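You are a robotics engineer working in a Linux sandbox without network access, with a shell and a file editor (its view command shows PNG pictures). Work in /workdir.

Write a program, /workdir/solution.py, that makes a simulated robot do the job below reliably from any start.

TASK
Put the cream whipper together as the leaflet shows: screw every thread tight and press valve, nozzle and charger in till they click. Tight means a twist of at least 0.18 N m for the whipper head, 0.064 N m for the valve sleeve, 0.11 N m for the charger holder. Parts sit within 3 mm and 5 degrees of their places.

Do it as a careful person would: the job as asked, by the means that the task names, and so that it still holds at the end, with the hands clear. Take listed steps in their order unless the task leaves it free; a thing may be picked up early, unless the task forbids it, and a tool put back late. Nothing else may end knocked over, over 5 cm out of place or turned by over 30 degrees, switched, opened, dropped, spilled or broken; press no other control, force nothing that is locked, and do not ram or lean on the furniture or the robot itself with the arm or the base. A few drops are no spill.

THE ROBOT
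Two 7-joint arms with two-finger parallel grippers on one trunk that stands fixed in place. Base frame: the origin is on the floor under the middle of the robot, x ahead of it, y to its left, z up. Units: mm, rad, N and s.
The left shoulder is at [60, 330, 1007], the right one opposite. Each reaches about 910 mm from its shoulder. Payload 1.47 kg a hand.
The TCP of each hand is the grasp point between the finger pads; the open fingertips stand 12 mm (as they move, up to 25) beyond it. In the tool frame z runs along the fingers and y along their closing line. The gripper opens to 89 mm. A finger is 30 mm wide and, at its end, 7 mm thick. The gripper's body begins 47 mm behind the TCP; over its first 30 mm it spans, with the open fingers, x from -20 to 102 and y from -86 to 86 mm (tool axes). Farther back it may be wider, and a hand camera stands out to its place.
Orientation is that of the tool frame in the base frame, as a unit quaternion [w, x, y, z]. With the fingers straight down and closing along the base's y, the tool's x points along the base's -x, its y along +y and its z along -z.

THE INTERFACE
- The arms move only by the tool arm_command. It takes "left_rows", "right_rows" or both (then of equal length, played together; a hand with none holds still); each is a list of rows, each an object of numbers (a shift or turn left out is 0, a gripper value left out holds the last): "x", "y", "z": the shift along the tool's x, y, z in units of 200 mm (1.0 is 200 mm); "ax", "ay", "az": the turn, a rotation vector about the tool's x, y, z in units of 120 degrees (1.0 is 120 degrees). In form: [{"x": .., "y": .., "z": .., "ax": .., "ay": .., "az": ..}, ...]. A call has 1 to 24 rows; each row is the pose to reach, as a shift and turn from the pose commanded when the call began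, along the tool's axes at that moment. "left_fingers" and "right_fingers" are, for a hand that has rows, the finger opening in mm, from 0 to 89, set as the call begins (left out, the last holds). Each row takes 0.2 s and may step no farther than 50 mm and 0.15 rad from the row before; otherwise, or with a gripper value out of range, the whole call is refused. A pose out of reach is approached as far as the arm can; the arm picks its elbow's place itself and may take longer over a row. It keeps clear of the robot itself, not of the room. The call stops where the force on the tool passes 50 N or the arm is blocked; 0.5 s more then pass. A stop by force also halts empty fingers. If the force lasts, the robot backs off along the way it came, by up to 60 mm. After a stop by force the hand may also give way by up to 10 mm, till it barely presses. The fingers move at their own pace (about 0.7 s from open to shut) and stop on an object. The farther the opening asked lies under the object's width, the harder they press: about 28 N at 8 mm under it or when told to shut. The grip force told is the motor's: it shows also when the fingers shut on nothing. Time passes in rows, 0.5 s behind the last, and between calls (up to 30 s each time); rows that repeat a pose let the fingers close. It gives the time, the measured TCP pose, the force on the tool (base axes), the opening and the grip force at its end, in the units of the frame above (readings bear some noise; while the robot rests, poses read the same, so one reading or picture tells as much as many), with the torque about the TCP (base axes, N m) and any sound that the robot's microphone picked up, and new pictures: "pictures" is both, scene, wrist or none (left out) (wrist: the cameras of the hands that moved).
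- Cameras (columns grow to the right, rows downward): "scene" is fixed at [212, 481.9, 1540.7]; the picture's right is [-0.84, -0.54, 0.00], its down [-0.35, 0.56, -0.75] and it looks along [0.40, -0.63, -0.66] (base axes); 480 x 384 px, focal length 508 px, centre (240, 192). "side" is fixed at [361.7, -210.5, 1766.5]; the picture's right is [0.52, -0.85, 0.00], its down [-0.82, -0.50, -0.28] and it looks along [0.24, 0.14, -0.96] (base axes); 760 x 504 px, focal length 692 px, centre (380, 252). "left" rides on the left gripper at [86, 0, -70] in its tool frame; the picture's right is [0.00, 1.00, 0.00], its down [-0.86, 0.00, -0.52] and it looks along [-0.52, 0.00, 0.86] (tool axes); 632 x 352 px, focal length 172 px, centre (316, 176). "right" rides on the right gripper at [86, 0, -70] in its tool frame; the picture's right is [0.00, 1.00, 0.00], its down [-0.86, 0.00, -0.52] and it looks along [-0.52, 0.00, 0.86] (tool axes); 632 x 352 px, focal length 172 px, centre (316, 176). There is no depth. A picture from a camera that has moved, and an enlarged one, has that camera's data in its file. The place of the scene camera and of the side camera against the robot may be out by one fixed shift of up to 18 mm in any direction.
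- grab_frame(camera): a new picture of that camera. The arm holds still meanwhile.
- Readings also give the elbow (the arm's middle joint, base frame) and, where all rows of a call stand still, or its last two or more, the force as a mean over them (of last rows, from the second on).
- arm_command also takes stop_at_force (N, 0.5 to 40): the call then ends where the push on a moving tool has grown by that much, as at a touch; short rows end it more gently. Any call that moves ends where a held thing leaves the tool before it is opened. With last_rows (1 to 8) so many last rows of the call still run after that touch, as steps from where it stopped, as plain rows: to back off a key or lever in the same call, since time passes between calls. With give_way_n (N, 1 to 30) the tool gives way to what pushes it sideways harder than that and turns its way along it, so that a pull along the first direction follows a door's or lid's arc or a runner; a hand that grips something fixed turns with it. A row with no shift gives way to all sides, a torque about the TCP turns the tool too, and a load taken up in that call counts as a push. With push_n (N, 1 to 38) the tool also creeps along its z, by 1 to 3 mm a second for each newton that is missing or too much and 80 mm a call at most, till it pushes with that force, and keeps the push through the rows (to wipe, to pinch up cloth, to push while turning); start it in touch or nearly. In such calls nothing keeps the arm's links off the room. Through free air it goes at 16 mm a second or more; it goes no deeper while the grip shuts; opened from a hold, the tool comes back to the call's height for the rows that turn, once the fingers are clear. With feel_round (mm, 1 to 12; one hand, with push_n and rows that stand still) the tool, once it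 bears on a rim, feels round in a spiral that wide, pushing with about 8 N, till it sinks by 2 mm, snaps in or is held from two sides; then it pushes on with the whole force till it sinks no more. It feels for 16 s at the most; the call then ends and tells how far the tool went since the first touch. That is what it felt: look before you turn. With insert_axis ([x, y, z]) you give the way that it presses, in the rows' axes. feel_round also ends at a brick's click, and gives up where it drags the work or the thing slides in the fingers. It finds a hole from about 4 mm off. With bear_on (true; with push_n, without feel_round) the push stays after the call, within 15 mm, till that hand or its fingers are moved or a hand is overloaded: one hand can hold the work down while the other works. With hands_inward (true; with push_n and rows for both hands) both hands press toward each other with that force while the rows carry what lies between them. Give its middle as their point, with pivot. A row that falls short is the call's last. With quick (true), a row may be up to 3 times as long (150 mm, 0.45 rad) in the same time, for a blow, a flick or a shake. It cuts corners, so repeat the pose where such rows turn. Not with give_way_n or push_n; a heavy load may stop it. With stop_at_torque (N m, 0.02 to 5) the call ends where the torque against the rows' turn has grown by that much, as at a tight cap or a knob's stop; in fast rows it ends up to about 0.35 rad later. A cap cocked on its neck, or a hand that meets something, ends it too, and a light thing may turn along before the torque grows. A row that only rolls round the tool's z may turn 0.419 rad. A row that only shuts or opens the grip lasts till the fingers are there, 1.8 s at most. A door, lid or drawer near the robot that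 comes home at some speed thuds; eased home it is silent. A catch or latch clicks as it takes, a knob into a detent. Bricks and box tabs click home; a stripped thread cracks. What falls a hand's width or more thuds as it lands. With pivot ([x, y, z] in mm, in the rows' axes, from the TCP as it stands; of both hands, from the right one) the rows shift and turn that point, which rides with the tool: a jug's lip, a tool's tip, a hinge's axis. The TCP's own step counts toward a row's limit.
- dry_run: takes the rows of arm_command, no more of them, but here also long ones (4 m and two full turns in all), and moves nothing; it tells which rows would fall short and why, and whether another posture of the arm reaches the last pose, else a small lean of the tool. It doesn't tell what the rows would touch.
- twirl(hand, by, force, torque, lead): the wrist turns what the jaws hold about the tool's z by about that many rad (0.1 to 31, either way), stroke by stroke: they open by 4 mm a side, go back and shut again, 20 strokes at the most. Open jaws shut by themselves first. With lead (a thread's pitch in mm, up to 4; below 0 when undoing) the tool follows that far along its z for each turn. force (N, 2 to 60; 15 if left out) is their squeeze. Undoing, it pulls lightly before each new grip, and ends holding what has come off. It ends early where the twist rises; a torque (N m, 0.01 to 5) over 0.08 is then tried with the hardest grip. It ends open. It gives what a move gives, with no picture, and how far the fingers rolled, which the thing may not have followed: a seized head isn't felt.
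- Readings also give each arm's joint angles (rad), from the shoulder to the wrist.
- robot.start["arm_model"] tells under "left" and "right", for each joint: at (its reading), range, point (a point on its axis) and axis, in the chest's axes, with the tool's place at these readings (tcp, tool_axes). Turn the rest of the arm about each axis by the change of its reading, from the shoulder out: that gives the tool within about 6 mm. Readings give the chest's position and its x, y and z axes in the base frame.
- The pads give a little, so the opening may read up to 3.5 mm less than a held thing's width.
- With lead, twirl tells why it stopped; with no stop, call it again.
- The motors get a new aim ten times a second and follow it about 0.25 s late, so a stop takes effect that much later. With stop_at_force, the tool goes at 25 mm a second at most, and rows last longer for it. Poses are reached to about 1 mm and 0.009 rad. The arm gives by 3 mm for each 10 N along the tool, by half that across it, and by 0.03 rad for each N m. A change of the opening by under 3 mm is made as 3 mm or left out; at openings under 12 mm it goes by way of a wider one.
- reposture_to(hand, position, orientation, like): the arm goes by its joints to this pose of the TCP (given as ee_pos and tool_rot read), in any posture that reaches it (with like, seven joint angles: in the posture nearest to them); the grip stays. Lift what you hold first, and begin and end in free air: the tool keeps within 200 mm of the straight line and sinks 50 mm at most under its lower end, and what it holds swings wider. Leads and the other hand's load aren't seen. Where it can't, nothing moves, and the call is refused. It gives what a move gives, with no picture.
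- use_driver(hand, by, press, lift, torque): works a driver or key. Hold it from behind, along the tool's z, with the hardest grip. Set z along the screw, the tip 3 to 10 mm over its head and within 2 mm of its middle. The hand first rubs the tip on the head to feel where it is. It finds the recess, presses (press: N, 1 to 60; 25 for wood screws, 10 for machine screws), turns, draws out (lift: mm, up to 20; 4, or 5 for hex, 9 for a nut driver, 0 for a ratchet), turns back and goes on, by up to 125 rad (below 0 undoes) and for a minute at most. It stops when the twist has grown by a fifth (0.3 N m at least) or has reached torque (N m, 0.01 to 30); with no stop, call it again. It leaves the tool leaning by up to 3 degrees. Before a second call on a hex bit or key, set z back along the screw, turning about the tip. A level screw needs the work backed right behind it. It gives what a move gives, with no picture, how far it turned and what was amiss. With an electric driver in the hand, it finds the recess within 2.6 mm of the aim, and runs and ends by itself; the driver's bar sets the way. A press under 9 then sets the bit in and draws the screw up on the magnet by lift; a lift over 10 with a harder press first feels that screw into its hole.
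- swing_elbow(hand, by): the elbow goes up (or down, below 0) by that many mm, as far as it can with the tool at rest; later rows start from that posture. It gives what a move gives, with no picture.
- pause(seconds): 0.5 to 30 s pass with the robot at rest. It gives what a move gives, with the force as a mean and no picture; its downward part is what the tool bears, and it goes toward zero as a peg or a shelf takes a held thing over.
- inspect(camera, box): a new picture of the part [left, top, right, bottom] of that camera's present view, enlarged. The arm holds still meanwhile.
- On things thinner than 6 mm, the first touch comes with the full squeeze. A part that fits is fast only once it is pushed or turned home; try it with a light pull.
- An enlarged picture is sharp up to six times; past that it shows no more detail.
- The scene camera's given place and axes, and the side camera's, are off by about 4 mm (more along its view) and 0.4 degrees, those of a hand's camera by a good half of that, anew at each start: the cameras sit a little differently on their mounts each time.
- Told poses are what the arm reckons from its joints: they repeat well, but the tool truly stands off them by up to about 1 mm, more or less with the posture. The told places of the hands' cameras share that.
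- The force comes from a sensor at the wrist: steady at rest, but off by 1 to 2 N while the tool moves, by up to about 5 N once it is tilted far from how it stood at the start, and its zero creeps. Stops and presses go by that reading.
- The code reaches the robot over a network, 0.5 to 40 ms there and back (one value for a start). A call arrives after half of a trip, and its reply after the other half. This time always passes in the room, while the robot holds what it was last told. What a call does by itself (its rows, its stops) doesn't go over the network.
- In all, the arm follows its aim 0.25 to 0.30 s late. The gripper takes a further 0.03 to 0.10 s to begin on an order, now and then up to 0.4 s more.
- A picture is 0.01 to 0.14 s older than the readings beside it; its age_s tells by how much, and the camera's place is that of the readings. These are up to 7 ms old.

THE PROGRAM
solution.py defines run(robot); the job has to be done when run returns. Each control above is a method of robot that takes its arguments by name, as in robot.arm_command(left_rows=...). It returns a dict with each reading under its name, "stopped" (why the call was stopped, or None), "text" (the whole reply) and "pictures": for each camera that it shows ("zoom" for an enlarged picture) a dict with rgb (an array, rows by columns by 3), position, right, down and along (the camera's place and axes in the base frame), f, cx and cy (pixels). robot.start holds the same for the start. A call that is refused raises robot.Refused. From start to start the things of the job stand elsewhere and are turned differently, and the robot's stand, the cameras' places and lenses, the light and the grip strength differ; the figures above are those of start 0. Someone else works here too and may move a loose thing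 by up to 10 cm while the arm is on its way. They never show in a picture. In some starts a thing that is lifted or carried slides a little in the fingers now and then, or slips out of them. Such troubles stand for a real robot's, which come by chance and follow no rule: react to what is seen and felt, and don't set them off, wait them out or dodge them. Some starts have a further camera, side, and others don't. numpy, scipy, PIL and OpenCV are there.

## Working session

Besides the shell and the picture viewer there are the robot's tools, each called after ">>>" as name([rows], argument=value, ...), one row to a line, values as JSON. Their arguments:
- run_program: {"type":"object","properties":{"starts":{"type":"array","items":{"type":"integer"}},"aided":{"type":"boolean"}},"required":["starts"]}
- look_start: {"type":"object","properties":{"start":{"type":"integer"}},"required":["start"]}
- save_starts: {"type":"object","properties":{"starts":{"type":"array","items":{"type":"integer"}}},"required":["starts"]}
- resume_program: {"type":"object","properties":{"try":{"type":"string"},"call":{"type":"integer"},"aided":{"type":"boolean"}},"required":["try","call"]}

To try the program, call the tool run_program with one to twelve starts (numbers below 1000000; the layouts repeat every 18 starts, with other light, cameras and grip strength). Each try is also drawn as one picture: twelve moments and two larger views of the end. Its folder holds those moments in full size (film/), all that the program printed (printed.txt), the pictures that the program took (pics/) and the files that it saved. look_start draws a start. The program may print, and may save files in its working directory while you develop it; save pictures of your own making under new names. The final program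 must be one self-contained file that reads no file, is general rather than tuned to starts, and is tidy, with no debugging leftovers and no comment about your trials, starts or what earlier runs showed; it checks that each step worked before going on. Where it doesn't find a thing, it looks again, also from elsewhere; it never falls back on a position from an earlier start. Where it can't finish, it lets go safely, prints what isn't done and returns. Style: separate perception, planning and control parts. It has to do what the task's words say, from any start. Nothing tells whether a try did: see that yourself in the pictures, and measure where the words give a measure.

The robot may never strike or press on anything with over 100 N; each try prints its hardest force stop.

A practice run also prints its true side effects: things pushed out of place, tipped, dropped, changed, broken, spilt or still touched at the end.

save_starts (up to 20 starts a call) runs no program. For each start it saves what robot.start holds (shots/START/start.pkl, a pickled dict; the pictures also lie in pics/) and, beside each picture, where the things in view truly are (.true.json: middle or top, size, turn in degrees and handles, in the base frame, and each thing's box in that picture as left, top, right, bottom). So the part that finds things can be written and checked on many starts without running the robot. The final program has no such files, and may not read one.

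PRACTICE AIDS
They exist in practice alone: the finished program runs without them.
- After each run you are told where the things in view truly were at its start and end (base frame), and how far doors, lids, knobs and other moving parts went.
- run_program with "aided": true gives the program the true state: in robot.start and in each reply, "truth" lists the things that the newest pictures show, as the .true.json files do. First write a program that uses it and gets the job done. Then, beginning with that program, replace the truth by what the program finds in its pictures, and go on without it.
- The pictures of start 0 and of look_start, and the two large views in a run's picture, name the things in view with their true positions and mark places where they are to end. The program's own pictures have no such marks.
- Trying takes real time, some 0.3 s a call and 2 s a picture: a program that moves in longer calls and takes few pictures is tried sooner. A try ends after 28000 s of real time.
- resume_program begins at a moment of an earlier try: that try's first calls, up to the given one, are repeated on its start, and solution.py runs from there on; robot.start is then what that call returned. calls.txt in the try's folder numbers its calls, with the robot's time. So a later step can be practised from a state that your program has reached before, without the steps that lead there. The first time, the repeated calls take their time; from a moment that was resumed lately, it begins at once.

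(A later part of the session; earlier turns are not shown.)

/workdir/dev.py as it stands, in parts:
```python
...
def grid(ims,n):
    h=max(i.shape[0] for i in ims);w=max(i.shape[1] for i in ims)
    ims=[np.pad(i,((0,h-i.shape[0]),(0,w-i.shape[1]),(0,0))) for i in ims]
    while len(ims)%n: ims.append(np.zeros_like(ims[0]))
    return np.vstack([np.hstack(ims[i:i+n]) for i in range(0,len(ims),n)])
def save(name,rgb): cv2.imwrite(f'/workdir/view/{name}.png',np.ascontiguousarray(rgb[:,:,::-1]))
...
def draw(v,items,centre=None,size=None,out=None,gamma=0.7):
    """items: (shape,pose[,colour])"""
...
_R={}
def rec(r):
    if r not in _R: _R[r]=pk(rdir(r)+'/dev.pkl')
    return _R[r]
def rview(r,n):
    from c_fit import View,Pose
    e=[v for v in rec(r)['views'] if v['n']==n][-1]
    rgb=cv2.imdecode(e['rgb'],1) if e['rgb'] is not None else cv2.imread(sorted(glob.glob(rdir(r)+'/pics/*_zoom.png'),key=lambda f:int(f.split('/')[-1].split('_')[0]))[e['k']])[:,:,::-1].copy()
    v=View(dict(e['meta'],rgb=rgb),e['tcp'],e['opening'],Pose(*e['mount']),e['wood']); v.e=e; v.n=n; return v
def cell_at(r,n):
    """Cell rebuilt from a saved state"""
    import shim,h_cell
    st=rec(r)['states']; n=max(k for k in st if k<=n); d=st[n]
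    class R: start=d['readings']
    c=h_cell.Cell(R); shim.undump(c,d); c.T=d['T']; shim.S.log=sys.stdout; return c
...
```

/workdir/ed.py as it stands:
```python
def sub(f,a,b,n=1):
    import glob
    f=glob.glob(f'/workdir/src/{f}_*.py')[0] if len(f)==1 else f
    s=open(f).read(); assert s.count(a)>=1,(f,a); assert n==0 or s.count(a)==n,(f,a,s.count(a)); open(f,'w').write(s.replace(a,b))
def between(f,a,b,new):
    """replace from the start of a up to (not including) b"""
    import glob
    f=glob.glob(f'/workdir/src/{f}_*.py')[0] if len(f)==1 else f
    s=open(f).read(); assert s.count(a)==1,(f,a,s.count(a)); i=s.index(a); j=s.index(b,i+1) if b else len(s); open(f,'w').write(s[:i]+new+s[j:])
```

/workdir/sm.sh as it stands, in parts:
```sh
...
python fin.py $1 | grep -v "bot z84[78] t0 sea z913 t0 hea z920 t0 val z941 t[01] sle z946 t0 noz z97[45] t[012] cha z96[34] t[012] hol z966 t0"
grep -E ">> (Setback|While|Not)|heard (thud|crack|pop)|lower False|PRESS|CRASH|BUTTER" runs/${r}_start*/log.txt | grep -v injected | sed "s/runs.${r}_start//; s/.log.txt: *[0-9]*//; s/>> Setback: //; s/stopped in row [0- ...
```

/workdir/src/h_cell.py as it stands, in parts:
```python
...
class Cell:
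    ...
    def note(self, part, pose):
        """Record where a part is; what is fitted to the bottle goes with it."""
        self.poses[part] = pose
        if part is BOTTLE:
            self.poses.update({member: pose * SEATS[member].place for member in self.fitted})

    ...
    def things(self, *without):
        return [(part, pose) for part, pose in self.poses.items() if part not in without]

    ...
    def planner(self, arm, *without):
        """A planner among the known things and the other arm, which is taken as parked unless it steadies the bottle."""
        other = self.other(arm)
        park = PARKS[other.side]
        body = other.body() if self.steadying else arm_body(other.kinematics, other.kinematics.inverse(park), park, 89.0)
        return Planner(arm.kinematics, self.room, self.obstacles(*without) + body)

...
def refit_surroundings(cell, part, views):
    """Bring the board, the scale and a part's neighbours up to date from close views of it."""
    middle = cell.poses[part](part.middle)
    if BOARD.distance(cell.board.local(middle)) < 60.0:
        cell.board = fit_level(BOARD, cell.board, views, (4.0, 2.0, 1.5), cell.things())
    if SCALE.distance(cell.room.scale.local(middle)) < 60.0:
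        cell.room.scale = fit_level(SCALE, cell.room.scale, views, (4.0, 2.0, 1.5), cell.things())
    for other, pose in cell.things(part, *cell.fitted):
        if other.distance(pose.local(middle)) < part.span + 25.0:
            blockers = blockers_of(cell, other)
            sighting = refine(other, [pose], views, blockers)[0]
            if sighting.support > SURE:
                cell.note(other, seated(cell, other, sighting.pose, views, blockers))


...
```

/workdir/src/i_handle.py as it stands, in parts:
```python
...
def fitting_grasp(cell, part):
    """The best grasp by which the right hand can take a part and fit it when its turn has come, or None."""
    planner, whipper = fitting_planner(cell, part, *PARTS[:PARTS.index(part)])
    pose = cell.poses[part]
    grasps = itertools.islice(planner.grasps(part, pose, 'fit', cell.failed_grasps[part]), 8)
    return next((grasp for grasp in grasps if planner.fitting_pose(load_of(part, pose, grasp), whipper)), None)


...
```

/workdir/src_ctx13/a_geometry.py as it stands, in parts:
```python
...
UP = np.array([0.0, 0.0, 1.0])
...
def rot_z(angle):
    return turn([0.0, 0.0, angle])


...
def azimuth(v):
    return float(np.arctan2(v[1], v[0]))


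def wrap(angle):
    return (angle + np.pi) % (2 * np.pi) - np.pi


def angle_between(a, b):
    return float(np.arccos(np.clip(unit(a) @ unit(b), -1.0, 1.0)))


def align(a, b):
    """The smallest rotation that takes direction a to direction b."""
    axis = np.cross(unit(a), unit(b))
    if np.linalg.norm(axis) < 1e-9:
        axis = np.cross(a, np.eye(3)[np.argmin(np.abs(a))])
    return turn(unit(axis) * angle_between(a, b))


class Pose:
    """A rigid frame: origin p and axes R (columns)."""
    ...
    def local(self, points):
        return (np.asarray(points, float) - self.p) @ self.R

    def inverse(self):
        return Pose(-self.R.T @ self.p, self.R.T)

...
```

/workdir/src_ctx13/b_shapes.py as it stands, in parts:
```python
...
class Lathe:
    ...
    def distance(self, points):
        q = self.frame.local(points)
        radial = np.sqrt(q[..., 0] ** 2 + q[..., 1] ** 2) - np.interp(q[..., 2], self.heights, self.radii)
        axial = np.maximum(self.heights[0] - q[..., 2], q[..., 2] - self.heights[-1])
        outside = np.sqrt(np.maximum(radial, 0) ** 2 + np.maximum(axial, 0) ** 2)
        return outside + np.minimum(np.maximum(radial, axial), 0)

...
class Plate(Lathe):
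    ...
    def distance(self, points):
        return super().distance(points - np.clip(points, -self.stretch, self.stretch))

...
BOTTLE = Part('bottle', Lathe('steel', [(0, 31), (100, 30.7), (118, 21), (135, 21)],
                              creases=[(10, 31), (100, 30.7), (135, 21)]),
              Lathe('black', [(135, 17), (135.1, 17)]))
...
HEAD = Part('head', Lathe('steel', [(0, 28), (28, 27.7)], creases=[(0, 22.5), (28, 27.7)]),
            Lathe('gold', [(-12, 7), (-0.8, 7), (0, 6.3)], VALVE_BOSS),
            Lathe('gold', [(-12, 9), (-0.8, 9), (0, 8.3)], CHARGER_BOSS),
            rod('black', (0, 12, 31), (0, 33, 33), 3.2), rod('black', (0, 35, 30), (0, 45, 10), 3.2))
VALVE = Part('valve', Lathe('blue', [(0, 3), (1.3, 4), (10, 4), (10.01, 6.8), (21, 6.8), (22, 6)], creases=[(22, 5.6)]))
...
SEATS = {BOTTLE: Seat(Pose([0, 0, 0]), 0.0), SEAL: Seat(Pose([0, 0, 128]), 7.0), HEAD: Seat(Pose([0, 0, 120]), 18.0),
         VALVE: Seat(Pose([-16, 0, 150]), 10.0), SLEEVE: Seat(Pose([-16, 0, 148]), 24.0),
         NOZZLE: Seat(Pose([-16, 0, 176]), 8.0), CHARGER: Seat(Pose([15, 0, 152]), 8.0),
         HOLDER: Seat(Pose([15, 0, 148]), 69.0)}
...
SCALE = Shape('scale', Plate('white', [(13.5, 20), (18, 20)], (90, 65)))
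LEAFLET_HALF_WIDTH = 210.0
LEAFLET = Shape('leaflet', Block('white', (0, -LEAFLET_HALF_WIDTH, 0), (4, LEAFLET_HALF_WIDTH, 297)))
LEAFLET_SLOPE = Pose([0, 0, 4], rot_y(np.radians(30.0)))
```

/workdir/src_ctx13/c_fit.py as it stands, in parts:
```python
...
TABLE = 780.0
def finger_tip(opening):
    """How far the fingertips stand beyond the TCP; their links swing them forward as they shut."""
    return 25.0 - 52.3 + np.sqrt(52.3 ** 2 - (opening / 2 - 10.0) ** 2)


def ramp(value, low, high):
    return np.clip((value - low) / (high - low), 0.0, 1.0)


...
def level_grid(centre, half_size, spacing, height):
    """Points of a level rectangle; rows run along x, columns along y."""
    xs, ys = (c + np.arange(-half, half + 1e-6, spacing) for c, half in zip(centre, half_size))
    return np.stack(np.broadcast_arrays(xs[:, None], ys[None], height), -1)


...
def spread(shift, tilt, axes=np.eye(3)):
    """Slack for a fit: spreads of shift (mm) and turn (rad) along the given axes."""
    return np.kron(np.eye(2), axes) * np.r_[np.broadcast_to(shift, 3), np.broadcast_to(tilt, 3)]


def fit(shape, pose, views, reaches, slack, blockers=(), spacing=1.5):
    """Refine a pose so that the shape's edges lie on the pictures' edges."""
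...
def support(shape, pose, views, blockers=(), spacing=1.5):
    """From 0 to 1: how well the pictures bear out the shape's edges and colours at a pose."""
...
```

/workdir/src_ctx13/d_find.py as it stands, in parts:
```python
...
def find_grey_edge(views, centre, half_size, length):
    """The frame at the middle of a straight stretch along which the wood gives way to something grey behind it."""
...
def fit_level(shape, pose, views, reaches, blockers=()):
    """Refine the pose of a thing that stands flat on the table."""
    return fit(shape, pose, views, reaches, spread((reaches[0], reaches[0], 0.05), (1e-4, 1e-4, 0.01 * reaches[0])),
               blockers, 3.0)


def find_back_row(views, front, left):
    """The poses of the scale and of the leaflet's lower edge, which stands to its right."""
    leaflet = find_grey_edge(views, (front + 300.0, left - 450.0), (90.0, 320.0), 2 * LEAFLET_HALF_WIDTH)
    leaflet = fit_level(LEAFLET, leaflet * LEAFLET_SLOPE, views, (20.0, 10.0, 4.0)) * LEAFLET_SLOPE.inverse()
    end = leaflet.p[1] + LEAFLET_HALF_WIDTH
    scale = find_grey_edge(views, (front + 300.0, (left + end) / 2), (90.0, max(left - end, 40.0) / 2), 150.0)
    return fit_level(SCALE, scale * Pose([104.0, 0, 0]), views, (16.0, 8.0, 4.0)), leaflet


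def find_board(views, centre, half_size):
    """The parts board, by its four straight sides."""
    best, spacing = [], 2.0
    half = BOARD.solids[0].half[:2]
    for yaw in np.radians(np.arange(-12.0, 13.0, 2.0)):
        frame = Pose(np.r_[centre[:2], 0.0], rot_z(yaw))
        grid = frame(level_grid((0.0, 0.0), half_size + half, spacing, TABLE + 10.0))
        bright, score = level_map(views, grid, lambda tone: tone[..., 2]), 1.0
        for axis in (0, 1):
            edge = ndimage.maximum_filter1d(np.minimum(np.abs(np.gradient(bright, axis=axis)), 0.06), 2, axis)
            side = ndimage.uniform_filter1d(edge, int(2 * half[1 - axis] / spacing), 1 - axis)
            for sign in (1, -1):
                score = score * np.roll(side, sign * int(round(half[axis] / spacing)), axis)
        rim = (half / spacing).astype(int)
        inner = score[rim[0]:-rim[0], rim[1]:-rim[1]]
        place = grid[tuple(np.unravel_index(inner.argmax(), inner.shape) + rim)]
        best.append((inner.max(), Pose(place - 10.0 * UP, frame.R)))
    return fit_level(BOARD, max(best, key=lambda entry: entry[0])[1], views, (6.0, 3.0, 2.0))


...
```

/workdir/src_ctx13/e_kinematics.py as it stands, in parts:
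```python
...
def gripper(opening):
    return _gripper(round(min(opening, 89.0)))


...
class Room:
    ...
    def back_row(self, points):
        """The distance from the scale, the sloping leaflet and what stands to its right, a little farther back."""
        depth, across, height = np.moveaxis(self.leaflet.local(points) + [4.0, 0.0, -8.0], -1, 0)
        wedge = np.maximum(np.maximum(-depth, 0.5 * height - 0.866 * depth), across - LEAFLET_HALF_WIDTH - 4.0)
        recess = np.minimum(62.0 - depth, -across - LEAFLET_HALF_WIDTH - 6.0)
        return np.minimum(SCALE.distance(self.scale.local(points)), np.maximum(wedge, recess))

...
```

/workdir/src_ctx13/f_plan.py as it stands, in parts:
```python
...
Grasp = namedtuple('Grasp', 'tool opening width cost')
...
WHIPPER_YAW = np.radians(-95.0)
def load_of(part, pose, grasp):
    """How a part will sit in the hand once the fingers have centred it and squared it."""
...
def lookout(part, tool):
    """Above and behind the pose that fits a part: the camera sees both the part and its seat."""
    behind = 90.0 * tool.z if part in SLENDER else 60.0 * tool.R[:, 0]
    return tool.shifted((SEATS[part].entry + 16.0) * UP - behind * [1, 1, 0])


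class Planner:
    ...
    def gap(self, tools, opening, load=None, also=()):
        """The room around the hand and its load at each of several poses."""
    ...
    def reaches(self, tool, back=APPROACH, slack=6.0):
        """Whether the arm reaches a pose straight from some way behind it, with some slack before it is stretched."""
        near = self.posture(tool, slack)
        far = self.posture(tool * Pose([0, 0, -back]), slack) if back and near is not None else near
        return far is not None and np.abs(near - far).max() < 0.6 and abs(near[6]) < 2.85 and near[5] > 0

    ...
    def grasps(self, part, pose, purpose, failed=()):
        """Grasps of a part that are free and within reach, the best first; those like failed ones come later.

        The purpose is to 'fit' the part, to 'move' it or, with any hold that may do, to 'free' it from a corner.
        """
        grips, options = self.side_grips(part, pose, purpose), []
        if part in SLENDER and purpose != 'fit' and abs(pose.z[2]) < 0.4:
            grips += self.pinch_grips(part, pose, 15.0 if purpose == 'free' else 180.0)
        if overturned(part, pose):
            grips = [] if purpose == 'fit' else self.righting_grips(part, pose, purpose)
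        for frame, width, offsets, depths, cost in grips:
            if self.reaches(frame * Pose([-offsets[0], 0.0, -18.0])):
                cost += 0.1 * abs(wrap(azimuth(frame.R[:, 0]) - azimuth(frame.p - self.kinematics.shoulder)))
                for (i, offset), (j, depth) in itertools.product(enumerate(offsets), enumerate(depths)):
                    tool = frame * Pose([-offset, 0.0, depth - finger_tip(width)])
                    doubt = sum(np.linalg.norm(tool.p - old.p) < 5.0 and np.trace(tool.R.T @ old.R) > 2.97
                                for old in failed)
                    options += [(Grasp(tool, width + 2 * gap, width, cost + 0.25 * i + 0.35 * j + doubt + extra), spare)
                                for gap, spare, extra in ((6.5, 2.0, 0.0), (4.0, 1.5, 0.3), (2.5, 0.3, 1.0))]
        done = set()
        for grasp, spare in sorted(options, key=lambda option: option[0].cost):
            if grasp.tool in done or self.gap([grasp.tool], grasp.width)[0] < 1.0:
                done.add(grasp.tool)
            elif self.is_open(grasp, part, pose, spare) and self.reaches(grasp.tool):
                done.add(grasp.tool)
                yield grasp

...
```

```bash
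cd /workdir; cat > e.py <<'EOF'
from ed import *
sub('e','''+ [4.0, 0.0, -8.0], -1, 0)''','''+ [2.2, 0.0, -6.5], -1, 0)''')
sub('e','''across - LEAFLET_HALF_WIDTH - 4.0)''','''across - LEAFLET_HALF_WIDTH - 2.2)''')
sub('h','''    """Bring the board, the scale and a part's neighbours up to date from close views of it."""''','''    """Bring the board, the scale, the leaflet and a part's neighbours up to date from close views of it."""''')
sub('h','''    for other, pose in cell.things(part, *cell.fitted):
        if other.distance(pose.local(middle)) < part.span + 25.0:''','''    sheet = cell.room.leaflet * LEAFLET_SLOPE
    if LEAFLET.distance(sheet.local(middle)) < part.span + 30.0:
        blockers = cell.things() + [(SCALE, cell.room.scale)]
        sheet = fit(LEAFLET, sheet, views, (4.0, 2.0, 1.5), spread((4.0, 4.0, 0.05), 1e-4), blockers, 3.0)
        cell.room.leaflet = sheet * LEAFLET_SLOPE.inverse()
    for other, pose in cell.things(part, *cell.fitted):
        if other.distance(pose.local(middle)) < part.span + 25.0:''')
sub('f','''                    options += [(Grasp(tool, width + 2 * gap, width, cost + 0.25 * i + 0.35 * j + doubt + extra), spare)
''','''                    mark = cost + 0.25 * i + 0.35 * j + 1.5 * ramp(depth, 3.0, -1.5) + doubt
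                    options += [(Grasp(tool, width + 2 * gap, width, mark + extra), spare)
''')
EOF
python e.py; cat > t0.py <<'EOF'
from dev import *
from j_job import *
for r,ns in(('064_start151',(38,40)),('064_start151',(352,354)),('064_start151',(376,378)),('064_start151',(391,393)),('060_start133',(38,40)),('055_start97',(38,40))):
    fs=[f for f in rec(r)['fits'] if f[1]=='valve' and f[3] and f[2][-1]>=ns[-1]-3][0]; ns=fs[2]
    c=cell_at(r,ns[0]); views=[rview(r,n) for n in ns]; pose=Pose(*fs[3]); c.note(VALVE,pose); refit_surroundings(c,VALVE,views)
    print(r,ns,'valve',pose(VALVE.middle),'scale',c.room.scale.p,'leaflet',c.room.leaflet.p)
    pl=c.planner(c.left,VALVE)
    for purpose in('move','free'):
        for g in itertools.islice(pl.grasps(VALVE,pose,purpose),2):
            h=g.tool.local(pose(16*UP)); hand=gripper(g.opening); pts=g.tool(hand.skin)
            print('  ',purpose,'cost%.1f open%.0f off%.1f depth%.1f lean%.0f'%(g.cost,g.opening,h[0],finger_tip(g.width)-h[2],np.degrees(angle_between(g.tool.z,-UP))),'gap scale %.1f'%(SCALE.distance(c.room.scale.local(pts))-hand.margins).min(),'row %.1f'%(c.room.back_row(pts)-hand.margins).min())
EOF
python t0.py
```

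```text
064_start151 [38, 40] valve [736.8 184.  786.8] scale [836.6 270.6 780. ] leaflet [740.8 -56.  780. ]
   move cost1.8 open22 off-13.0 depth5.3 lean0 gap scale 3.3 row 1.9
   move cost2.0 open22 off-11.5 depth3.2 lean0 gap scale 1.8 row 1.8
   free cost1.8 open22 off-13.0 depth5.3 lean0 gap scale 3.3 row 1.9
   free cost2.0 open22 off-11.5 depth3.2 lean0 gap scale 1.8 row 1.8
064_start151 [352, 354] valve [738.2 184.2 786.8] scale [840.6 269.5 780. ] leaflet [739.6 -57.1 780. ]
   move cost3.2 open19 off-13.0 depth3.2 lean0 gap scale 4.6 row 1.1
   move cost3.5 open19 off-11.5 depth3.2 lean8 gap scale 3.0 row 3.0
   free cost3.2 open19 off-13.0 depth3.2 lean0 gap scale 4.6 row 1.1
   free cost3.5 open19 off-11.5 depth3.2 lean8 gap scale 3.0 row 3.0
064_start151 [376, 378] valve [741.3 179.7 786.8] scale [840.2 270.  780. ] leaflet [739.7 -56.6 780. ]
   free cost4.5 open19 off-11.5 depth1.0 lean8 gap scale 2.8 row 1.1
   free cost4.6 open19 off12.0 depth1.0 lean8 gap scale 3.3 row 1.3
064_start151 [391, 393] valve [741.4 178.2 786.8] scale [838.3 270.2 780. ] leaflet [740.8 -56.  780. ]
   free cost5.8 open19 off-13.0 depth1.0 lean15 gap scale 3.9 row 1.0
   free cost6.5 open19 off-11.5 depth-1.5 lean15 gap scale 2.4 row 1.5
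060_start133 [38, 40] valve [737.6 184.5 786.8] scale [839.6 270.5 780. ] leaflet [740.1 -54.8 780. ]
   move cost1.6 open22 off-11.5 depth4.2 lean0 gap scale 3.1 row 1.7
   move cost2.0 open19 off-11.5 depth5.3 lean0 gap scale 3.1 row 1.4
   free cost1.6 open22 off-11.5 depth4.2 lean0 gap scale 3.1 row 1.7
   free cost2.0 open19 off-11.5 depth5.3 lean0 gap scale 3.1 row 1.4
055_start97 [38, 40] valve [738.  185.7 786.8] scale [839.4 270.8 780. ] leaflet [740.4 -54.  780. ]
   move cost1.6 open22 off-11.5 depth4.2 lean0 gap scale 2.2 row 1.8
   move cost1.7 open22 off12.0 depth4.2 lean0 gap scale 2.7 row 2.1
   free cost1.6 open22 off-11.5 depth4.2 lean0 gap scale 2.2 row 1.8
   free cost1.7 open22 off12.0 depth4.2 lean0 gap scale 2.7 row 2.1
```

```bash
cd /workdir; cat > t0.py <<'EOF'
from dev import *
from j_job import *
ims=[]
for r in('056_start103','059_start121'):
    c=cell_at(r,30); vs=[e['n'] for e in rec(r)['views'] if e['rgb'] is not None][:2]
    print(r,c.room.leaflet.p,c.room.scale.p,c.room.left)
    for n in vs:
        v=rview(r,n); im=draw(v,[(LEAFLET,c.room.leaflet*LEAFLET_SLOPE),(SCALE,c.room.scale,(255,0,0))]); ims.append(cv2.resize(im,(760,int(760*im.shape[0]/im.shape[1])),interpolation=cv2.INTER_AREA))
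save('a',grid(ims,2))
EOF
python t0.py; for f in runs/0[56]*/log.txt; do s=${f#*start}; s=${s%%/*}; echo "$((s%18)) $(grep -m1 ' room ' $f | sed 's/.*room //; s/ 780\. *//g; s/\.[0-9]//g')"; done | sort -n | awk '{k=$1; $1=""; n=split($0,a,/[][]/); split(a[4],l," "); o[k]=o[k]" "l[2]} END{for(k in o) print k":"o[k]}' | sort -n
```

```text
056_start103 [ 787.5 -190.1  780. ] [886.6 123.3 780. ] 233.0
059_start121 [ 793.3 -109.3  780. ] [891.2 141.2 780. ] 231.5
0: -150 -150 -147 -148 -148
1: -152 -152 -137 -139. -155
2: -217 -216 -215. -214 -211
3: -217 -216 -214 -215 -213
4:  -250 -249 -250 -252 -251
5: -165 -166 -168 -166 -167
6: -103 -104. -102. -100 -99
7: -56 -55 -57 -53 -54
8:  -218 -215 -217 -216.
9: -262 -265 -267
10: -64 -66. -64
11: -67 -64 -65
12: -68 -68 -67
13: -190 -113 -109
14: -109 -107 -108 -105 -105 -107
15: -167 -166 -167. -167 -164. -163 -162
16: -113 -114 -126 -119 -127.
17: -117 -118. -115 -116 -114 -118
```

View /workdir/view/a.png

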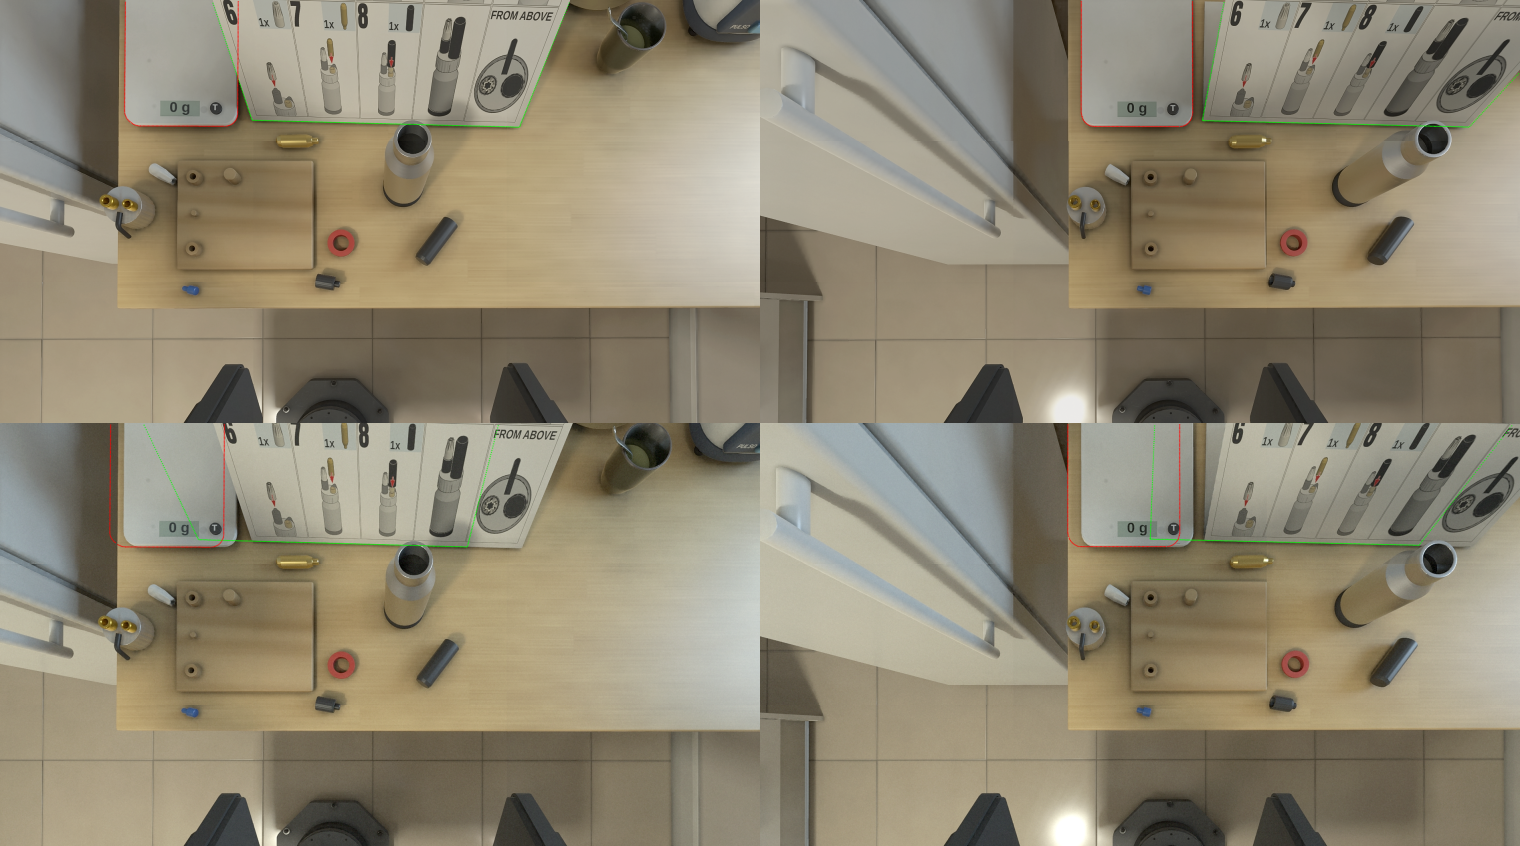

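```bash
cd /workdir; cat > t0.py <<'EOF'
from dev import *
from j_job import *
import dev,time,pickle,os
from multiprocessing import Pool
def one(d):
    r=d[5:]
    c=cell_at(r,30); views=[rview(r,e['n']) for e in rec(r)['views'] if e['rgb'] is not None][:2]; dev._R.clear()
    front,left=c.room.front,c.room.left
    e=find_grey_edge(views, (front + 300.0, left - 450.0), (90.0, 320.0), 2 * LEAFLET_HALF_WIDTH)
    s=fit_level(LEAFLET, e * LEAFLET_SLOPE, views, (20.0, 10.0, 4.0))
    t=time.time(); ys=np.arange(-150,151,2.)
    sc=np.array([support(LEAFLET,s*Pose([0,y,0]),views,(),4.0) for y in ys]); b=sc.argmax()
    second=sc[np.abs(ys-ys[b])>6].max()
    return int(r.split('start')[1])%18,'%.0f>%.0f(%.2f/%.2f)'%(s.p[1],s.p[1]+ys[b],sc[b],second),time.time()-t
if __name__=='__main__':
    ds=[d for d in sorted(glob.glob('runs/05[569]_*')+glob.glob('runs/06[014]_*')) if os.path.exists(d+'/dev.pkl')]
    res={}
    with Pool(2) as p:
        for k,s,t in p.imap(one,ds): res.setdefault(k,[]).append(s)
    for k in sorted(res): print(k,' '.join(res[k]))
    print(t)
EOF
OMP_NUM_THREADS=1 OPENBLAS_NUM_THREADS=1 timeout 560 python t0.py
```

```text
multiprocessing.pool.RemoteTraceback: 
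"""
Traceback (most recent call last):
  File "/workdir/t0.py", line 8, in one
    front,left=c.room.front,c.room.left
               ^^^^^^^^^^^^
AttributeError: 'NoneType' object has no attribute 'front'
"""

The above exception was the direct cause of the following exception:

Traceback (most recent call last):
  File "/workdir/t0.py", line 19, in <module>
    for k,s,t in p.imap(one,ds): res.setdefault(k,[]).append(s)
                 ~~~~~~^^^^^^^^
AttributeError: 'NoneType' object has no attribute 'front'
```

```bash
cd /workdir; sed -i 's/c=cell_at(r,30)/c=cell_at(r,10**6)/' t0.py; OMP_NUM_THREADS=1 OPENBLAS_NUM_THREADS=1 timeout 560 python t0.py
```

```text
0 -147>-147(0.83/0.58) -148>-148(0.83/0.58) -150>-150(0.82/0.56) -148>-146(0.74/0.54)
1 -138>-58(0.51/0.49) -152>-268(0.61/0.54) -139>-269(0.70/0.50) -152>-268(0.70/0.50)
2 -215>-215(0.69/0.45) -217>-217(0.66/0.44) -217>-217(0.66/0.43)
3 -218>-218(0.74/0.53) -214>-214(0.73/0.53) -215>-215(0.71/0.52)
4 -250>-250(0.84/0.60) -252>-252(0.81/0.58) -251>-251(0.82/0.58)
5 -166>-166(0.70/0.46) -167>-165(0.62/0.46) -165>-165(0.64/0.43) -169>-169(0.72/0.47)
6 -104>-104(0.87/0.59) -99>-99(0.87/0.58) -101>-101(0.88/0.58) -103>-103(0.84/0.55)
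7 -53>-53(0.74/0.44) -58>-58(0.89/0.57) -56>-56(0.70/0.42) -56>-56(0.84/0.50)
8 -219>-219(0.80/0.58) -218>-218(0.78/0.59) -216>-216(0.79/0.59) -216>-216(0.71/0.56)
9 -266>-266(0.60/0.42) -267>-265(0.74/0.58) -263>-263(0.77/0.58)
10 -65>-65(0.64/0.35) -65>-65(0.94/0.59) -66>-66(0.93/0.57)
11 -68>-68(0.91/0.56) -64>-64(0.90/0.53) -66>-66(0.89/0.56)
12 -68>-68(0.88/0.57) -69>-69(0.82/0.58) -68>-68(0.86/0.58)
13 -190>-190(0.74/0.56) -109>-193(0.74/0.57) -114>-196(0.73/0.57)
14 -106>-104(0.86/0.59) -110>-110(0.83/0.58) -109>-109(0.84/0.59) -107>-107(0.82/0.57)
15 -164>-164(0.86/0.59) -163>-163(0.84/0.57) -167>-167(0.80/0.55) -167>-167(0.84/0.59)
16 -114>-200(0.66/0.48) -127>-203(0.69/0.49) -120>-204(0.64/0.48) -127>-203(0.66/0.49)
17 -115>-115(0.85/0.58) -118>-118(0.81/0.60) -118>-118(0.89/0.61) -116>-116(0.86/0.58)
1.1192207336425781
```

```bash
cd /workdir; cat > e.py <<'EOF'
from ed import *
sub('d','''    leaflet = find_grey_edge(views, (front + 300.0, left - 450.0), (90.0, 320.0), 2 * LEAFLET_HALF_WIDTH)
    leaflet = fit_level(LEAFLET, leaflet * LEAFLET_SLOPE, views, (20.0, 10.0, 4.0)) * LEAFLET_SLOPE.inverse()
''','''    edge = find_grey_edge(views, (front + 300.0, left - 450.0), (90.0, 320.0), 2 * LEAFLET_HALF_WIDTH)
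    sheet = fit_level(LEAFLET, edge * LEAFLET_SLOPE, views, (20.0, 10.0, 4.0))
    # The scale's edge may run on from the leaflet's, so the leaflet is placed along it by its sides.
    slid = [fit_level(LEAFLET, sheet * Pose([0, shift, 0]), views, (10.0, 6.0, 4.0)) for shift in np.arange(-168, 57, 14)]
    leaflet = max(slid, key=lambda pose: support(LEAFLET, pose, views, spacing=4.0)) * LEAFLET_SLOPE.inverse()
''')
EOF
python e.py; cat > t0.py <<'EOF'
from dev import *
from j_job import *
import dev,time,pickle,os
from multiprocessing import Pool
def one(d):
    r=d[5:]
    c=cell_at(r,10**6); views=[rview(r,e['n']) for e in rec(r)['views'] if e['rgb'] is not None][:2]; dev._R.clear()
    t=time.time(); sc,lf=find_back_row(views,c.room.front,c.room.left)
    return int(r.split('start')[1])%18,'[%.0f %.0f %.0f|%.0f %.0f %.0f]'%(*lf.p[:2],np.degrees(azimuth(lf.R[:,0])),*sc.p[:2],np.degrees(azimuth(sc.R[:,0]))),time.time()-t
if __name__=='__main__':
    ds=[d for d in sorted(glob.glob('runs/05[2-69]_*')+glob.glob('runs/06[014]_*')) if os.path.exists(d+'/dev.pkl')]
    res={}
    with Pool(2) as p:
        for k,s,t in p.imap(one,ds): res.setdefault(k,[]).append(s)
    for k in sorted(res): print(k,' '.join(res[k]))
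    print(t)
EOF
OMP_NUM_THREADS=1 OPENBLAS_NUM_THREADS=1 timeout 570 python t0.py
```

```text
0 [748 -150 -0|839 168 -0] [750 -147 0|840 172 -0] [751 -148 0|841 171 -0] [749 -150 0|838 169 -0] [752 -148 0|842 172 -0]
1 [796 -271 1|890 67 -0] [797 -266 1|889 72 0] [796 -266 1|887 71 0] [798 -269 1|891 69 0] [797 -269 1|891 70 -0]
2 [711 -212 0|791 126 1] [708 -215 0|789 120 0] [708 -217 -0|753 74 -15] [706 -217 -0|789 118 -0]
3 [806 -217 -0|889 117 -0] [804 -218 -0|887 117 -0] [809 -214 0|889 122 0] [809 -215 -0|891 121 0]
4 [756 -250 0|838 71 0] [754 -250 0|838 70 0] [755 -252 -0|840 69 -0] [756 -251 -0|839 70 0]
5 [709 -166 -0|790 170 -0] [709 -166 0|790 170 -0] [711 -167 0|791 170 0] [709 -165 -0|790 170 0] [710 -169 -0|792 166 -0]
6 [797 -102 -3|892 220 0] [795 -104 -3|891 218 -0] [793 -99 -3|888 223 0] [794 -101 -3|890 222 -0] [792 -103 -3|888 218 -0]
7 [741 -55 0|840 273 0] [740 -53 -0|839 273 0] [741 -58 -0|841 268 -0] [740 -56 -0|839 270 0] [738 -56 0|834 268 0]
8 [803 -219 -1|890 118 -0] [803 -218 -1|891 120 -0] [804 -216 -1|888 122 0] [805 -216 -0|888 123 0]
9 [807 -266 0|888 69 0] [812 -267 -0|893 71 0] [807 -263 0|887 73 0]
10 [757 -65 -1|841 269 -0] [758 -65 -0|839 270 0] [757 -66 -0|837 268 -0]
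11 [757 -68 -0|839 267 0] [757 -64 0|838 270 0] [760 -66 0|841 270 -0]
12 [799 -68 2|888 270 0] [801 -69 2|891 269 0] [800 -68 2|890 271 0]
13 [788 -190 -1|887 123 0] [791 -194 -1|891 121 -0] [792 -197 -2|893 118 -0]
14 [802 -108 1|892 221 0] [800 -106 0|890 220 -0] [800 -106 0|890 221 -0] [800 -110 0|890 215 -0] [801 -109 0|890 217 0] [800 -107 0|888 218 0]
15 [760 -167 -0|842 169 -0] [758 -164 -0|839 171 0] [758 -164 -0|839 171 0] [758 -163 0|838 173 0] [757 -167 0|838 167 0] [757 -167 -0|838 168 -0]
16 [789 -199 3|889 123 0] [788 -199 2|889 121 0] [790 -202 3|889 121 0] [791 -204 2|891 120 -0] [791 -202 3|889 121 0]
17 [757 -117 -0|838 218 0] [759 -115 -0|840 220 0] [761 -118 -0|843 218 -0] [758 -118 -0|840 217 -0] [758 -116 -0|839 219 0]
2.1432783603668213
```

```bash
cd /workdir; cat > e.py <<'EOF'
from ed import *
s=open('src/d_find.py').read()
a=s.index('def find_back_row'); b=s.index('def find_board')
s=s[:a]+'''def best_level(shape, starts, views, reaches):
    """The best of several fits of a thing that stands flat on the table."""
    poses = [fit_level(shape, start, views, reaches) for start in starts]
    return max(poses, key=lambda pose: support(shape, pose, views, spacing=4.0))


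def find_back_row(views, front, left):
    """The poses of the scale and of the leaflet's lower edge, which stands to its right."""
    edge = find_grey_edge(views, (front + 300.0, left - 450.0), (90.0, 320.0), 2 * LEAFLET_HALF_WIDTH)
    sheet = fit_level(LEAFLET, edge * LEAFLET_SLOPE, views, (20.0, 10.0, 4.0))
    # The scale's edge may run on from the leaflet's, so the leaflet is placed along it by its sides.
    slid = [sheet * Pose([0.0, shift, 0.0]) for shift in np.arange(-168.0, 57.0, 14.0)]
    leaflet = best_level(LEAFLET, slid, views, (10.0, 6.0, 4.0)) * LEAFLET_SLOPE.inverse()
    end = leaflet.p[1] + LEAFLET_HALF_WIDTH
    edge = find_grey_edge(views, (front + 300.0, (left + end) / 2), (90.0, max(left - end, 40.0) / 2), 150.0)
    beside = level_grid((leaflet.p[0] + 90.0, (left + end) / 2), (20.0, 20.0), 20.0, TABLE).reshape(-1, 3)
    return best_level(SCALE, [edge * Pose([104.0, 0, 0]), *map(Pose, beside)], views, (16.0, 8.0, 4.0)), leaflet


'''+s[b:]
open('src/d_find.py','w').write(s)
EOF
python e.py; grep -n "def level_grid" -A6 src/*.py | cut -c1-150; OMP_NUM_THREADS=1 OPENBLAS_NUM_THREADS=1 timeout 570 python t0.py | sed 's/\[[^|]*|/[/g'
```

```text
src/c_fit.py:95:def level_grid(centre, half_size, spacing, height):
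src/c_fit.py-96-    """Points of a level rectangle; rows run along x, columns along y."""
src/c_fit.py-97-    xs, ys = (c + np.arange(-half, half + 1e-6, spacing) for c, half in zip(centre, half_size))
src/c_fit.py-98-    return np.stack(np.broadcast_arrays(xs[:, None], ys[None], height), -1)
src/c_fit.py-99-
src/c_fit.py-100-
src/c_fit.py-101-def stitch(whole, tiles):
0 [839 168 -0] [840 172 -0] [841 171 -0] [838 169 -0] [842 172 -0]
1 [890 67 -0] [889 72 0] [887 71 0] [891 69 0] [891 70 -0]
2 [791 126 1] [789 120 0] [790 118 -0] [789 118 -0]
3 [889 117 -0] [887 117 -0] [889 122 0] [891 121 0]
4 [838 71 0] [838 70 0] [840 69 -0] [839 70 0]
5 [790 170 -0] [790 170 -0] [791 170 0] [790 170 0] [792 166 -0]
6 [892 220 0] [891 218 -0] [888 223 0] [890 222 -0] [888 218 -0]
7 [840 273 0] [839 273 0] [841 268 -0] [839 270 0] [834 268 0]
8 [890 118 -0] [891 120 -0] [888 122 0] [888 123 0]
9 [888 69 0] [893 71 0] [887 73 0]
10 [841 269 -0] [839 270 0] [837 268 -0]
11 [839 267 0] [838 270 0] [841 270 -0]
12 [888 270 0] [891 269 0] [890 271 0]
13 [887 123 0] [891 121 -0] [893 118 -0]
14 [892 221 0] [890 220 -0] [890 221 0] [890 215 -0] [890 217 0] [888 218 0]
15 [842 169 -0] [839 171 0] [839 171 0] [838 173 0] [838 167 0] [838 168 -0]
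16 [889 123 0] [889 121 0] [889 121 0] [891 120 -0] [889 121 0]
17 [838 218 0] [840 220 0] [843 218 -0] [840 217 -0] [839 219 0]
2.374246597290039
```

```bash
cd /workdir; for f in runs/05[2-9]*/log.txt runs/06*/log.txt; do s=${f#*start}; s=${s%%/*}; echo "$((s%18)) $(grep -m1 ' room ' $f | sed 's/.*room //; s/ 780\. *//g; s/\.[0-9]*//g')"; done | sort -n | awk '{k=$1; f=$2; l=$3; $1=""; n=split($0,a,/[][]/); o[k]=o[k]" ("f" "l"|"a[6]")"} END{for(k in o) print k":"o[k]}' | sort -n | sed 's/  */ /g'; cat runs/05[5-9]*/log.txt runs/06[0-4]*/log.txt runs/05[7]*/printed.txt runs/062*/printed.txt | grep "Setback" | grep -v injected | sed 's/.*Setback: //; s/row [0-9]*/row/' | sort | uniq -c | sort -rn | head -30
```

```text
0: (446 279|595 75) (448 278|593 74) (448 281|594 76) (449 281|595 77) (449 282|596 76)
1: (496 179|648 -33 ) (496 182|647 -32) (496 183|649 -31) (496 183|650 -33) (497 179|648 -34)
2: (395 230|545 23) (397 230|544 24) (397 230|543 25) (398 230|543 26) (398 233|545 28 )
3: (494 227|644 26) (494 228|646 25) (496 231|645 29) (496 231|644 28) (497 230|645 28)
4: (448 177|569 -15) (448 179|570 -15) (448 179|570 -16) (448 179|571 -16) (448 180|570 -15)
5: (397 279|545 74) (398 279|544 75) (400 275|546 72) (400 278|544 75) (400 278|546 73)
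6: (493 329|645 125) (496 329|647 125 ) (496 330|647 125) (497 332|646 127) (497 333|643 128)
7: (445 377|591 173) (445 380|595 175) (448 377|596 172) (448 381|593 177) (449 378|594 176)
8: (496 228|673 24) (496 230|673 27) (496 230|673 26) (496 231|671 27)
9: (496 180|624 -52) (497 177|623 -54) (499 182|626 -53)
10: (445 381|599 192) (446 378|597 191) (449 378|596 192)
11: (445 375|615 171) (448 380|612 173) (449 380|614 173)
12: (497 377|639 187) (497 377|640 187) (500 380|637 189 )
13: (496 233|643 26) (497 230|648 25) (499 231|647 26)
14: (496 324|643 122) (497 326|643 124 ) (497 326|644 123) (497 330|643 125) (497 330|643 125) (500 324|646 124)
15: (445 276|594 73) (446 278|594 74) (448 278|594 74) (448 279|596 75) (448 281|594 76) (448 281|594 76) (448 281|593 77)
16: (494 233|663 13) (496 231|663 14) (497 228|662 11) (497 230|663 11) (499 227|663 11)
17: (446 326|606 106) (446 326|607 106) (446 329|607 107) (448 327|606 107) (448 333|609 110) (451 327|609 106)
     73 stopped in row (right hand): the held thing left the tool.
     30 the valve cannot be grasped.
     11 not found: valve.
      9 the nozzle cannot be grasped.
      9 the head cannot be fitted as it is held.
      8 the fingers met something on their way to the sleeve.
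      7 the head cannot be grasped.
      6 the nozzle is not where it was.
      6 the nozzle has moved.
      6 the hand fell short of its goal.
      5 the fingers met something on their way to the nozzle.
      5 stopped in row (left hand): the held thing left the tool.
      4 the valve has moved.
      4 the left hand cannot get at the bottle.
      4 the fingers met something on their way to the valve.
      4 the fingers met something on their way to the head.
      4 the fingers did not close on the valve.
      4 not found: nozzle.
      2 the valve is not where it was.
      2 the sleeve has moved.
      2 the sleeve cannot be fitted as it is held.
      2 the seal is not where it was.
      2 the holder is not where it was.
      2 the head is not where it was.
      2 the fingers did not close on the seal.
      1 there is no free way for the hand.
      1 the whipper cannot be moved away from the holder.
      1 the seal has moved.
      1 the nozzle did not go onto its seat.
      1 the nozzle cannot be fitted as it is held.
```

```bash
cd /workdir; grep -l "head cannot be fitted" runs/05[5-9]*/log.txt runs/06[0-4]*/log.txt; sed -n '/#14[0-9] /,/#225/p' runs/064_start148/log.txt | cut -c1-150 | grep -v "^ *[0-9]* #[0-9]* -$" | head -40
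```

```text
runs/056_start103/log.txt
runs/056_start106/log.txt
runs/056_start99/log.txt
runs/059_start122/log.txt
runs/064_start148/log.txt
  207 #141   holds w25.6 f3.6
  213 #143   whipper s0.64 bottle at [ 532.9 -364.6  847.5] tilt0 az-0 ERR[-0.1 -0.6 -0.5] t0
  213 #144   inhand s0.94 seal at [ 485.4 -405.   935.6] tilt0 az25 ERR[-0.6  0.  -0.4] t0 moved [-0.5  0.   0.2] 0.1deg 144
  219 #146   lower True off [0.1 0.3 4. ]
  225 #152   see seal at [ 532.  -363.9  912.5] tilt4 az25 ERR[-1.   0.1 -0.5] t0 s1.00 [150, 152]
  225 #152   whipper s0.55 bottle at [ 533.  -364.5  847.5] tilt0 az-0 ERR[-0.  -0.5 -0.5] t0
  225 #152 >> The seal is fitted.
  233 #157   see head at [ 478.7 -123.9  808.5] tilt10 az-8 ERR[-0.3 -0.9  1.5] t12 dyaw0 s1.02 [154, 157]
  233 #157 PICK right head cost1.2 open69 lean8
  238 #160   confirm head at [ 478.7 -122.6  808.9] tilt10 az-8 ERR[-0.3  0.4  1.9] t12 dyaw-0
  244 #164   holds w56.8 f20.4
  244 #164 >> Setback: the head cannot be fitted as it is held.
  244 #164 PUT [ 608. -181.  794.]
  260 #172   see head at [ 615.9 -180.9  800. ] tilt0 az-91 ERR[-0.1 -0.9 -0. ] t0 dyaw-2 s0.99 [170, 172]
  260 #172 PICK right head cost0.0 open69 lean0
  269 #176   confirm head at [ 615.9 -180.3  800. ] tilt0 az-89 ERR[-0.1 -0.3 -0. ] t0 dyaw0
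  275 #180   holds w56.0 f19.3
  275 #180 >> Setback: the head cannot be fitted as it is held.
  275 #180 PUT [ 608. -201.  794.]
  286 #189   see head at [ 617.3 -200.3  800. ] tilt0 az-91 ERR[-0.7  0.7 -0. ] t0 dyaw0 s1.00 [186, 189]
  286 #189 PICK right head cost0.0 open69 lean0
  295 #193   confirm head at [ 617.6 -200.5  800. ] tilt0 az-91 ERR[-0.4  0.5 -0. ] t0 dyaw0
  302 #197   holds w56.4 f20.9
  308 #199   whipper s0.73 bottle at [ 532.4 -364.1  847.5] tilt0 az-0 ERR[-0.6 -0.1 -0.5] t0
  308 #200   inhand s0.74 head at [ 501.5 -406.2  953.8] tilt1 az-47 ERR[-0.5 -0.2 -0.2] t0 dyaw0 moved [-0.8 -0.2 -0.1] 0.2deg 200
  308 #200 >> Setback: the head cannot be fitted as it is held.
  308 #200 PUT [ 568. -481.  794.]
  326 #209   see head at [ 576.7 -481.1  800. ] tilt0 az-91 ERR[-0.3  0.9 -0. ] t0 dyaw0 s0.98 [207, 209]
  326 #209 PICK right head cost0.1 open69 lean0
  335 #213   confirm head at [ 576.7 -481.1  800. ] tilt0 az-90 ERR[-0.3  0.9 -0. ] t0 dyaw1
  341 #217   holds w56.8 f20.7
  344 #219   whipper s0.71 bottle at [ 532.  -364.1  847.5] tilt0 az-0 ERR[-1.  -0.1 -0.5] t0
  344 #220   inhand s0.74 head at [ 497.1 -404.7  953.2] tilt1 az-85 ERR[ 0.1  0.3 -0.8] t0 dyaw2 moved [-0.1 -0.2  0.2] 0.7deg 220
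  353 #222   lower True off [ 0.3 -0.4  9.1]
  360 #228   see head at [ 541.2 -364.4  928.3] tilt2 az-90 ERR[-0.8 -0.4 -0.7] t0 dyaw-2 s0.99 [226, 228]
  360 #228   whipper s0.34 bottle at [ 532.8 -364.4  847.5] tilt0 az-0 ERR[-0.2 -0.4 -0.5] t0
  360 #228 SCREW head
  440 #277   stroke True 403
  448 #284   see head at [ 541.  -365.8  918.8] tilt3 az-101 ERR[-1.   0.2 -1.2] t0 dyaw-1 s0.98 [282, 284]
  448 #284   whipper s0.31 bottle at [ 532.7 -364.3  847.5] tilt0 az-0 ERR[-0.3 -0.3 -0.5] t0
```

```bash
cd /workdir; cat > t0.py <<'EOF'
from dev import *
from j_job import *
for r,n in(('064_start148',172),('064_start148',189),('064_start148',209),('059_start122',None),('056_start103',None),('056_start106',None),('056_start99',None)):
    if n is None:
        L=open(f'runs/{r}/log.txt').read(); i=L.index('head cannot be fitted'); n=int(re.findall(r'#(\d+) PICK right head',L[:i])[-1])
    f=[f for f in rec(r)['fits'] if f[1]=='head' and f[3] and f[2][-1]<=n][-1]
    c=cell_at(r,n); c.note(HEAD,Pose(*f[3])); g=fitting_grasp(c,HEAD)
    if g is None: print(r,n,'no grasp'); continue
    load=load_of(HEAD,c.poses[HEAD],g); pl=c.planner(c.right,HEAD); held=load.held; upright=align(held.z,UP); wh=c.poses[BOTTLE]
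    bearing = azimuth(upright[:, 1]) + np.pi / 2 + WHIPPER_YAW + 0.15 - azimuth(upright @ held.R[:, 0])
    print(r,n,wh.p,'bearing %.0f'%np.degrees(wrap(bearing)),'radial %.0f'%np.degrees(azimuth(wh.p-c.right.kinematics.shoulder)),held.p)
    for turned in np.radians([0.0, -12.0, 12.0, -25.0, 25.0, -40.0, 40.0]):
        R = rot_z(bearing + turned - np.pi / 2 - azimuth(upright[:, 1])) @ upright
        tool = Pose(wh(SEATS[HEAD].place.p) - R @ held.p, R); w=lookout(HEAD,tool)
        q=c.right.kinematics.inverse(tool)
        print('   %.0f r%d%d gw%.1f g%.1f q6 %.2f'%(np.degrees(turned),pl.reaches(tool,0.),pl.reaches(w,0.),pl.gap([w],load.width,load)[0],min(pl.gap([tool],load.width+e)[0] for e in(0,12.)),q[6] if q is not None else 9),end=';')
    print()
EOF
python t0.py
```

```text
064_start148 172 [ 533.1 -364.5  780. ] bearing 14 radial -4 [ 0.  -0.  29.8]
   0 r11 gw2.8 g0.7 q6 -0.31;   -12 r11 gw-6.9 g3.5 q6 -0.10;   12 r11 gw15.4 g-0.3 q6 -0.52;   -25 r11 gw-15.1 g7.1 q6 0.13;   25 r11 gw19.6 g0.7 q6 -0.75;   -40 r11 gw-15.5 g7.1 q6 0.39;   40 r11 gw19.6 g0.6 q6 -1.01;
064_start148 189 [ 533.1 -364.5  780. ] bearing 12 radial -4 [ 0.  -0.  29.8]
   0 r11 gw1.6 g0.9 q6 -0.29;   -12 r11 gw-6.9 g3.8 q6 -0.08;   12 r11 gw15.1 g-0.3 q6 -0.50;   -25 r11 gw-15.1 g7.1 q6 0.15;   25 r11 gw19.6 g0.5 q6 -0.73;   -40 r11 gw-15.8 g7.1 q6 0.41;   40 r11 gw19.6 g0.8 q6 -0.99;
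064_start148 209 [ 532.4 -364.1  780. ] bearing 44 radial -4 [ 0.   0.  29.8]
   0 r11 gw19.4 g0.8 q6 -0.83;   -12 r11 gw17.4 g-0.9 q6 -0.62;   12 r11 gw19.4 g-0.4 q6 -1.04;   -25 r11 gw8.4 g-0.7 q6 -0.40;   25 r11 gw19.4 g-1.0 q6 -1.27;   -40 r11 gw-5.2 g2.0 q6 -0.14;   40 r11 gw19.4 g0.9 q6 -1.53;
059_start122 267 [ 627.3 -289.2  780. ] bearing -9 radial 4 [ 0.   0.  29.8]
   0 r11 gw-17.0 g7.1 q6 0.23;   -12 r11 gw-15.7 g7.1 q6 0.44;   12 r11 gw-9.8 g6.9 q6 0.02;   -25 r11 gw-15.6 g7.1 q6 0.67;   25 r11 gw-2.6 g2.8 q6 -0.20;   -40 r11 gw-16.0 g7.1 q6 0.93;   40 r11 gw14.1 g0.6 q6 -0.47;
056_start103 321 [ 625.3 -289.8  780. ] bearing 40 radial 4 [-0.  -0.  29.8]
   0 r11 gw16.7 g-1.1 q6 -0.62;   -12 r11 gw10.2 g-1.0 q6 -0.41;   12 r11 gw19.5 g0.5 q6 -0.83;   -25 r11 gw-4.5 g1.1 q6 -0.19;   25 r11 gw19.5 g-0.8 q6 -1.06;   -40 r11 gw-12.5 g6.1 q6 0.07;   40 r11 gw19.5 g-1.1 q6 -1.32;
056_start106 230 [ 626.5 -291.2  780. ] bearing 20 radial 4 [ 0.   0.  29.8]
   0 r11 gw1.4 g1.2 q6 -0.28;   -12 r11 gw-6.5 g4.3 q6 -0.07;   12 r11 gw15.2 g-0.2 q6 -0.49;   -25 r11 gw-14.9 g7.1 q6 0.16;   25 r11 gw19.5 g0.5 q6 -0.72;   -40 r11 gw-15.7 g7.1 q6 0.42;   40 r11 gw19.5 g1.1 q6 -0.98;
056_start99 246 [ 581.8 -321.1  780. ] bearing 3 radial 1 [ 0.   0.  29.8]
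   0 r11 gw-6.6 g5.4 q6 -0.03;   -12 r11 gw-14.5 g7.1 q6 0.18;   12 r11 gw0.3 g1.9 q6 -0.24;   -25 r11 gw-15.0 g7.1 q6 0.41;   25 r11 gw15.2 g0.3 q6 -0.47;   -40 r11 gw-17.7 g7.1 q6 0.67;   40 r11 gw19.5 g1.1 q6 -0.73;
```

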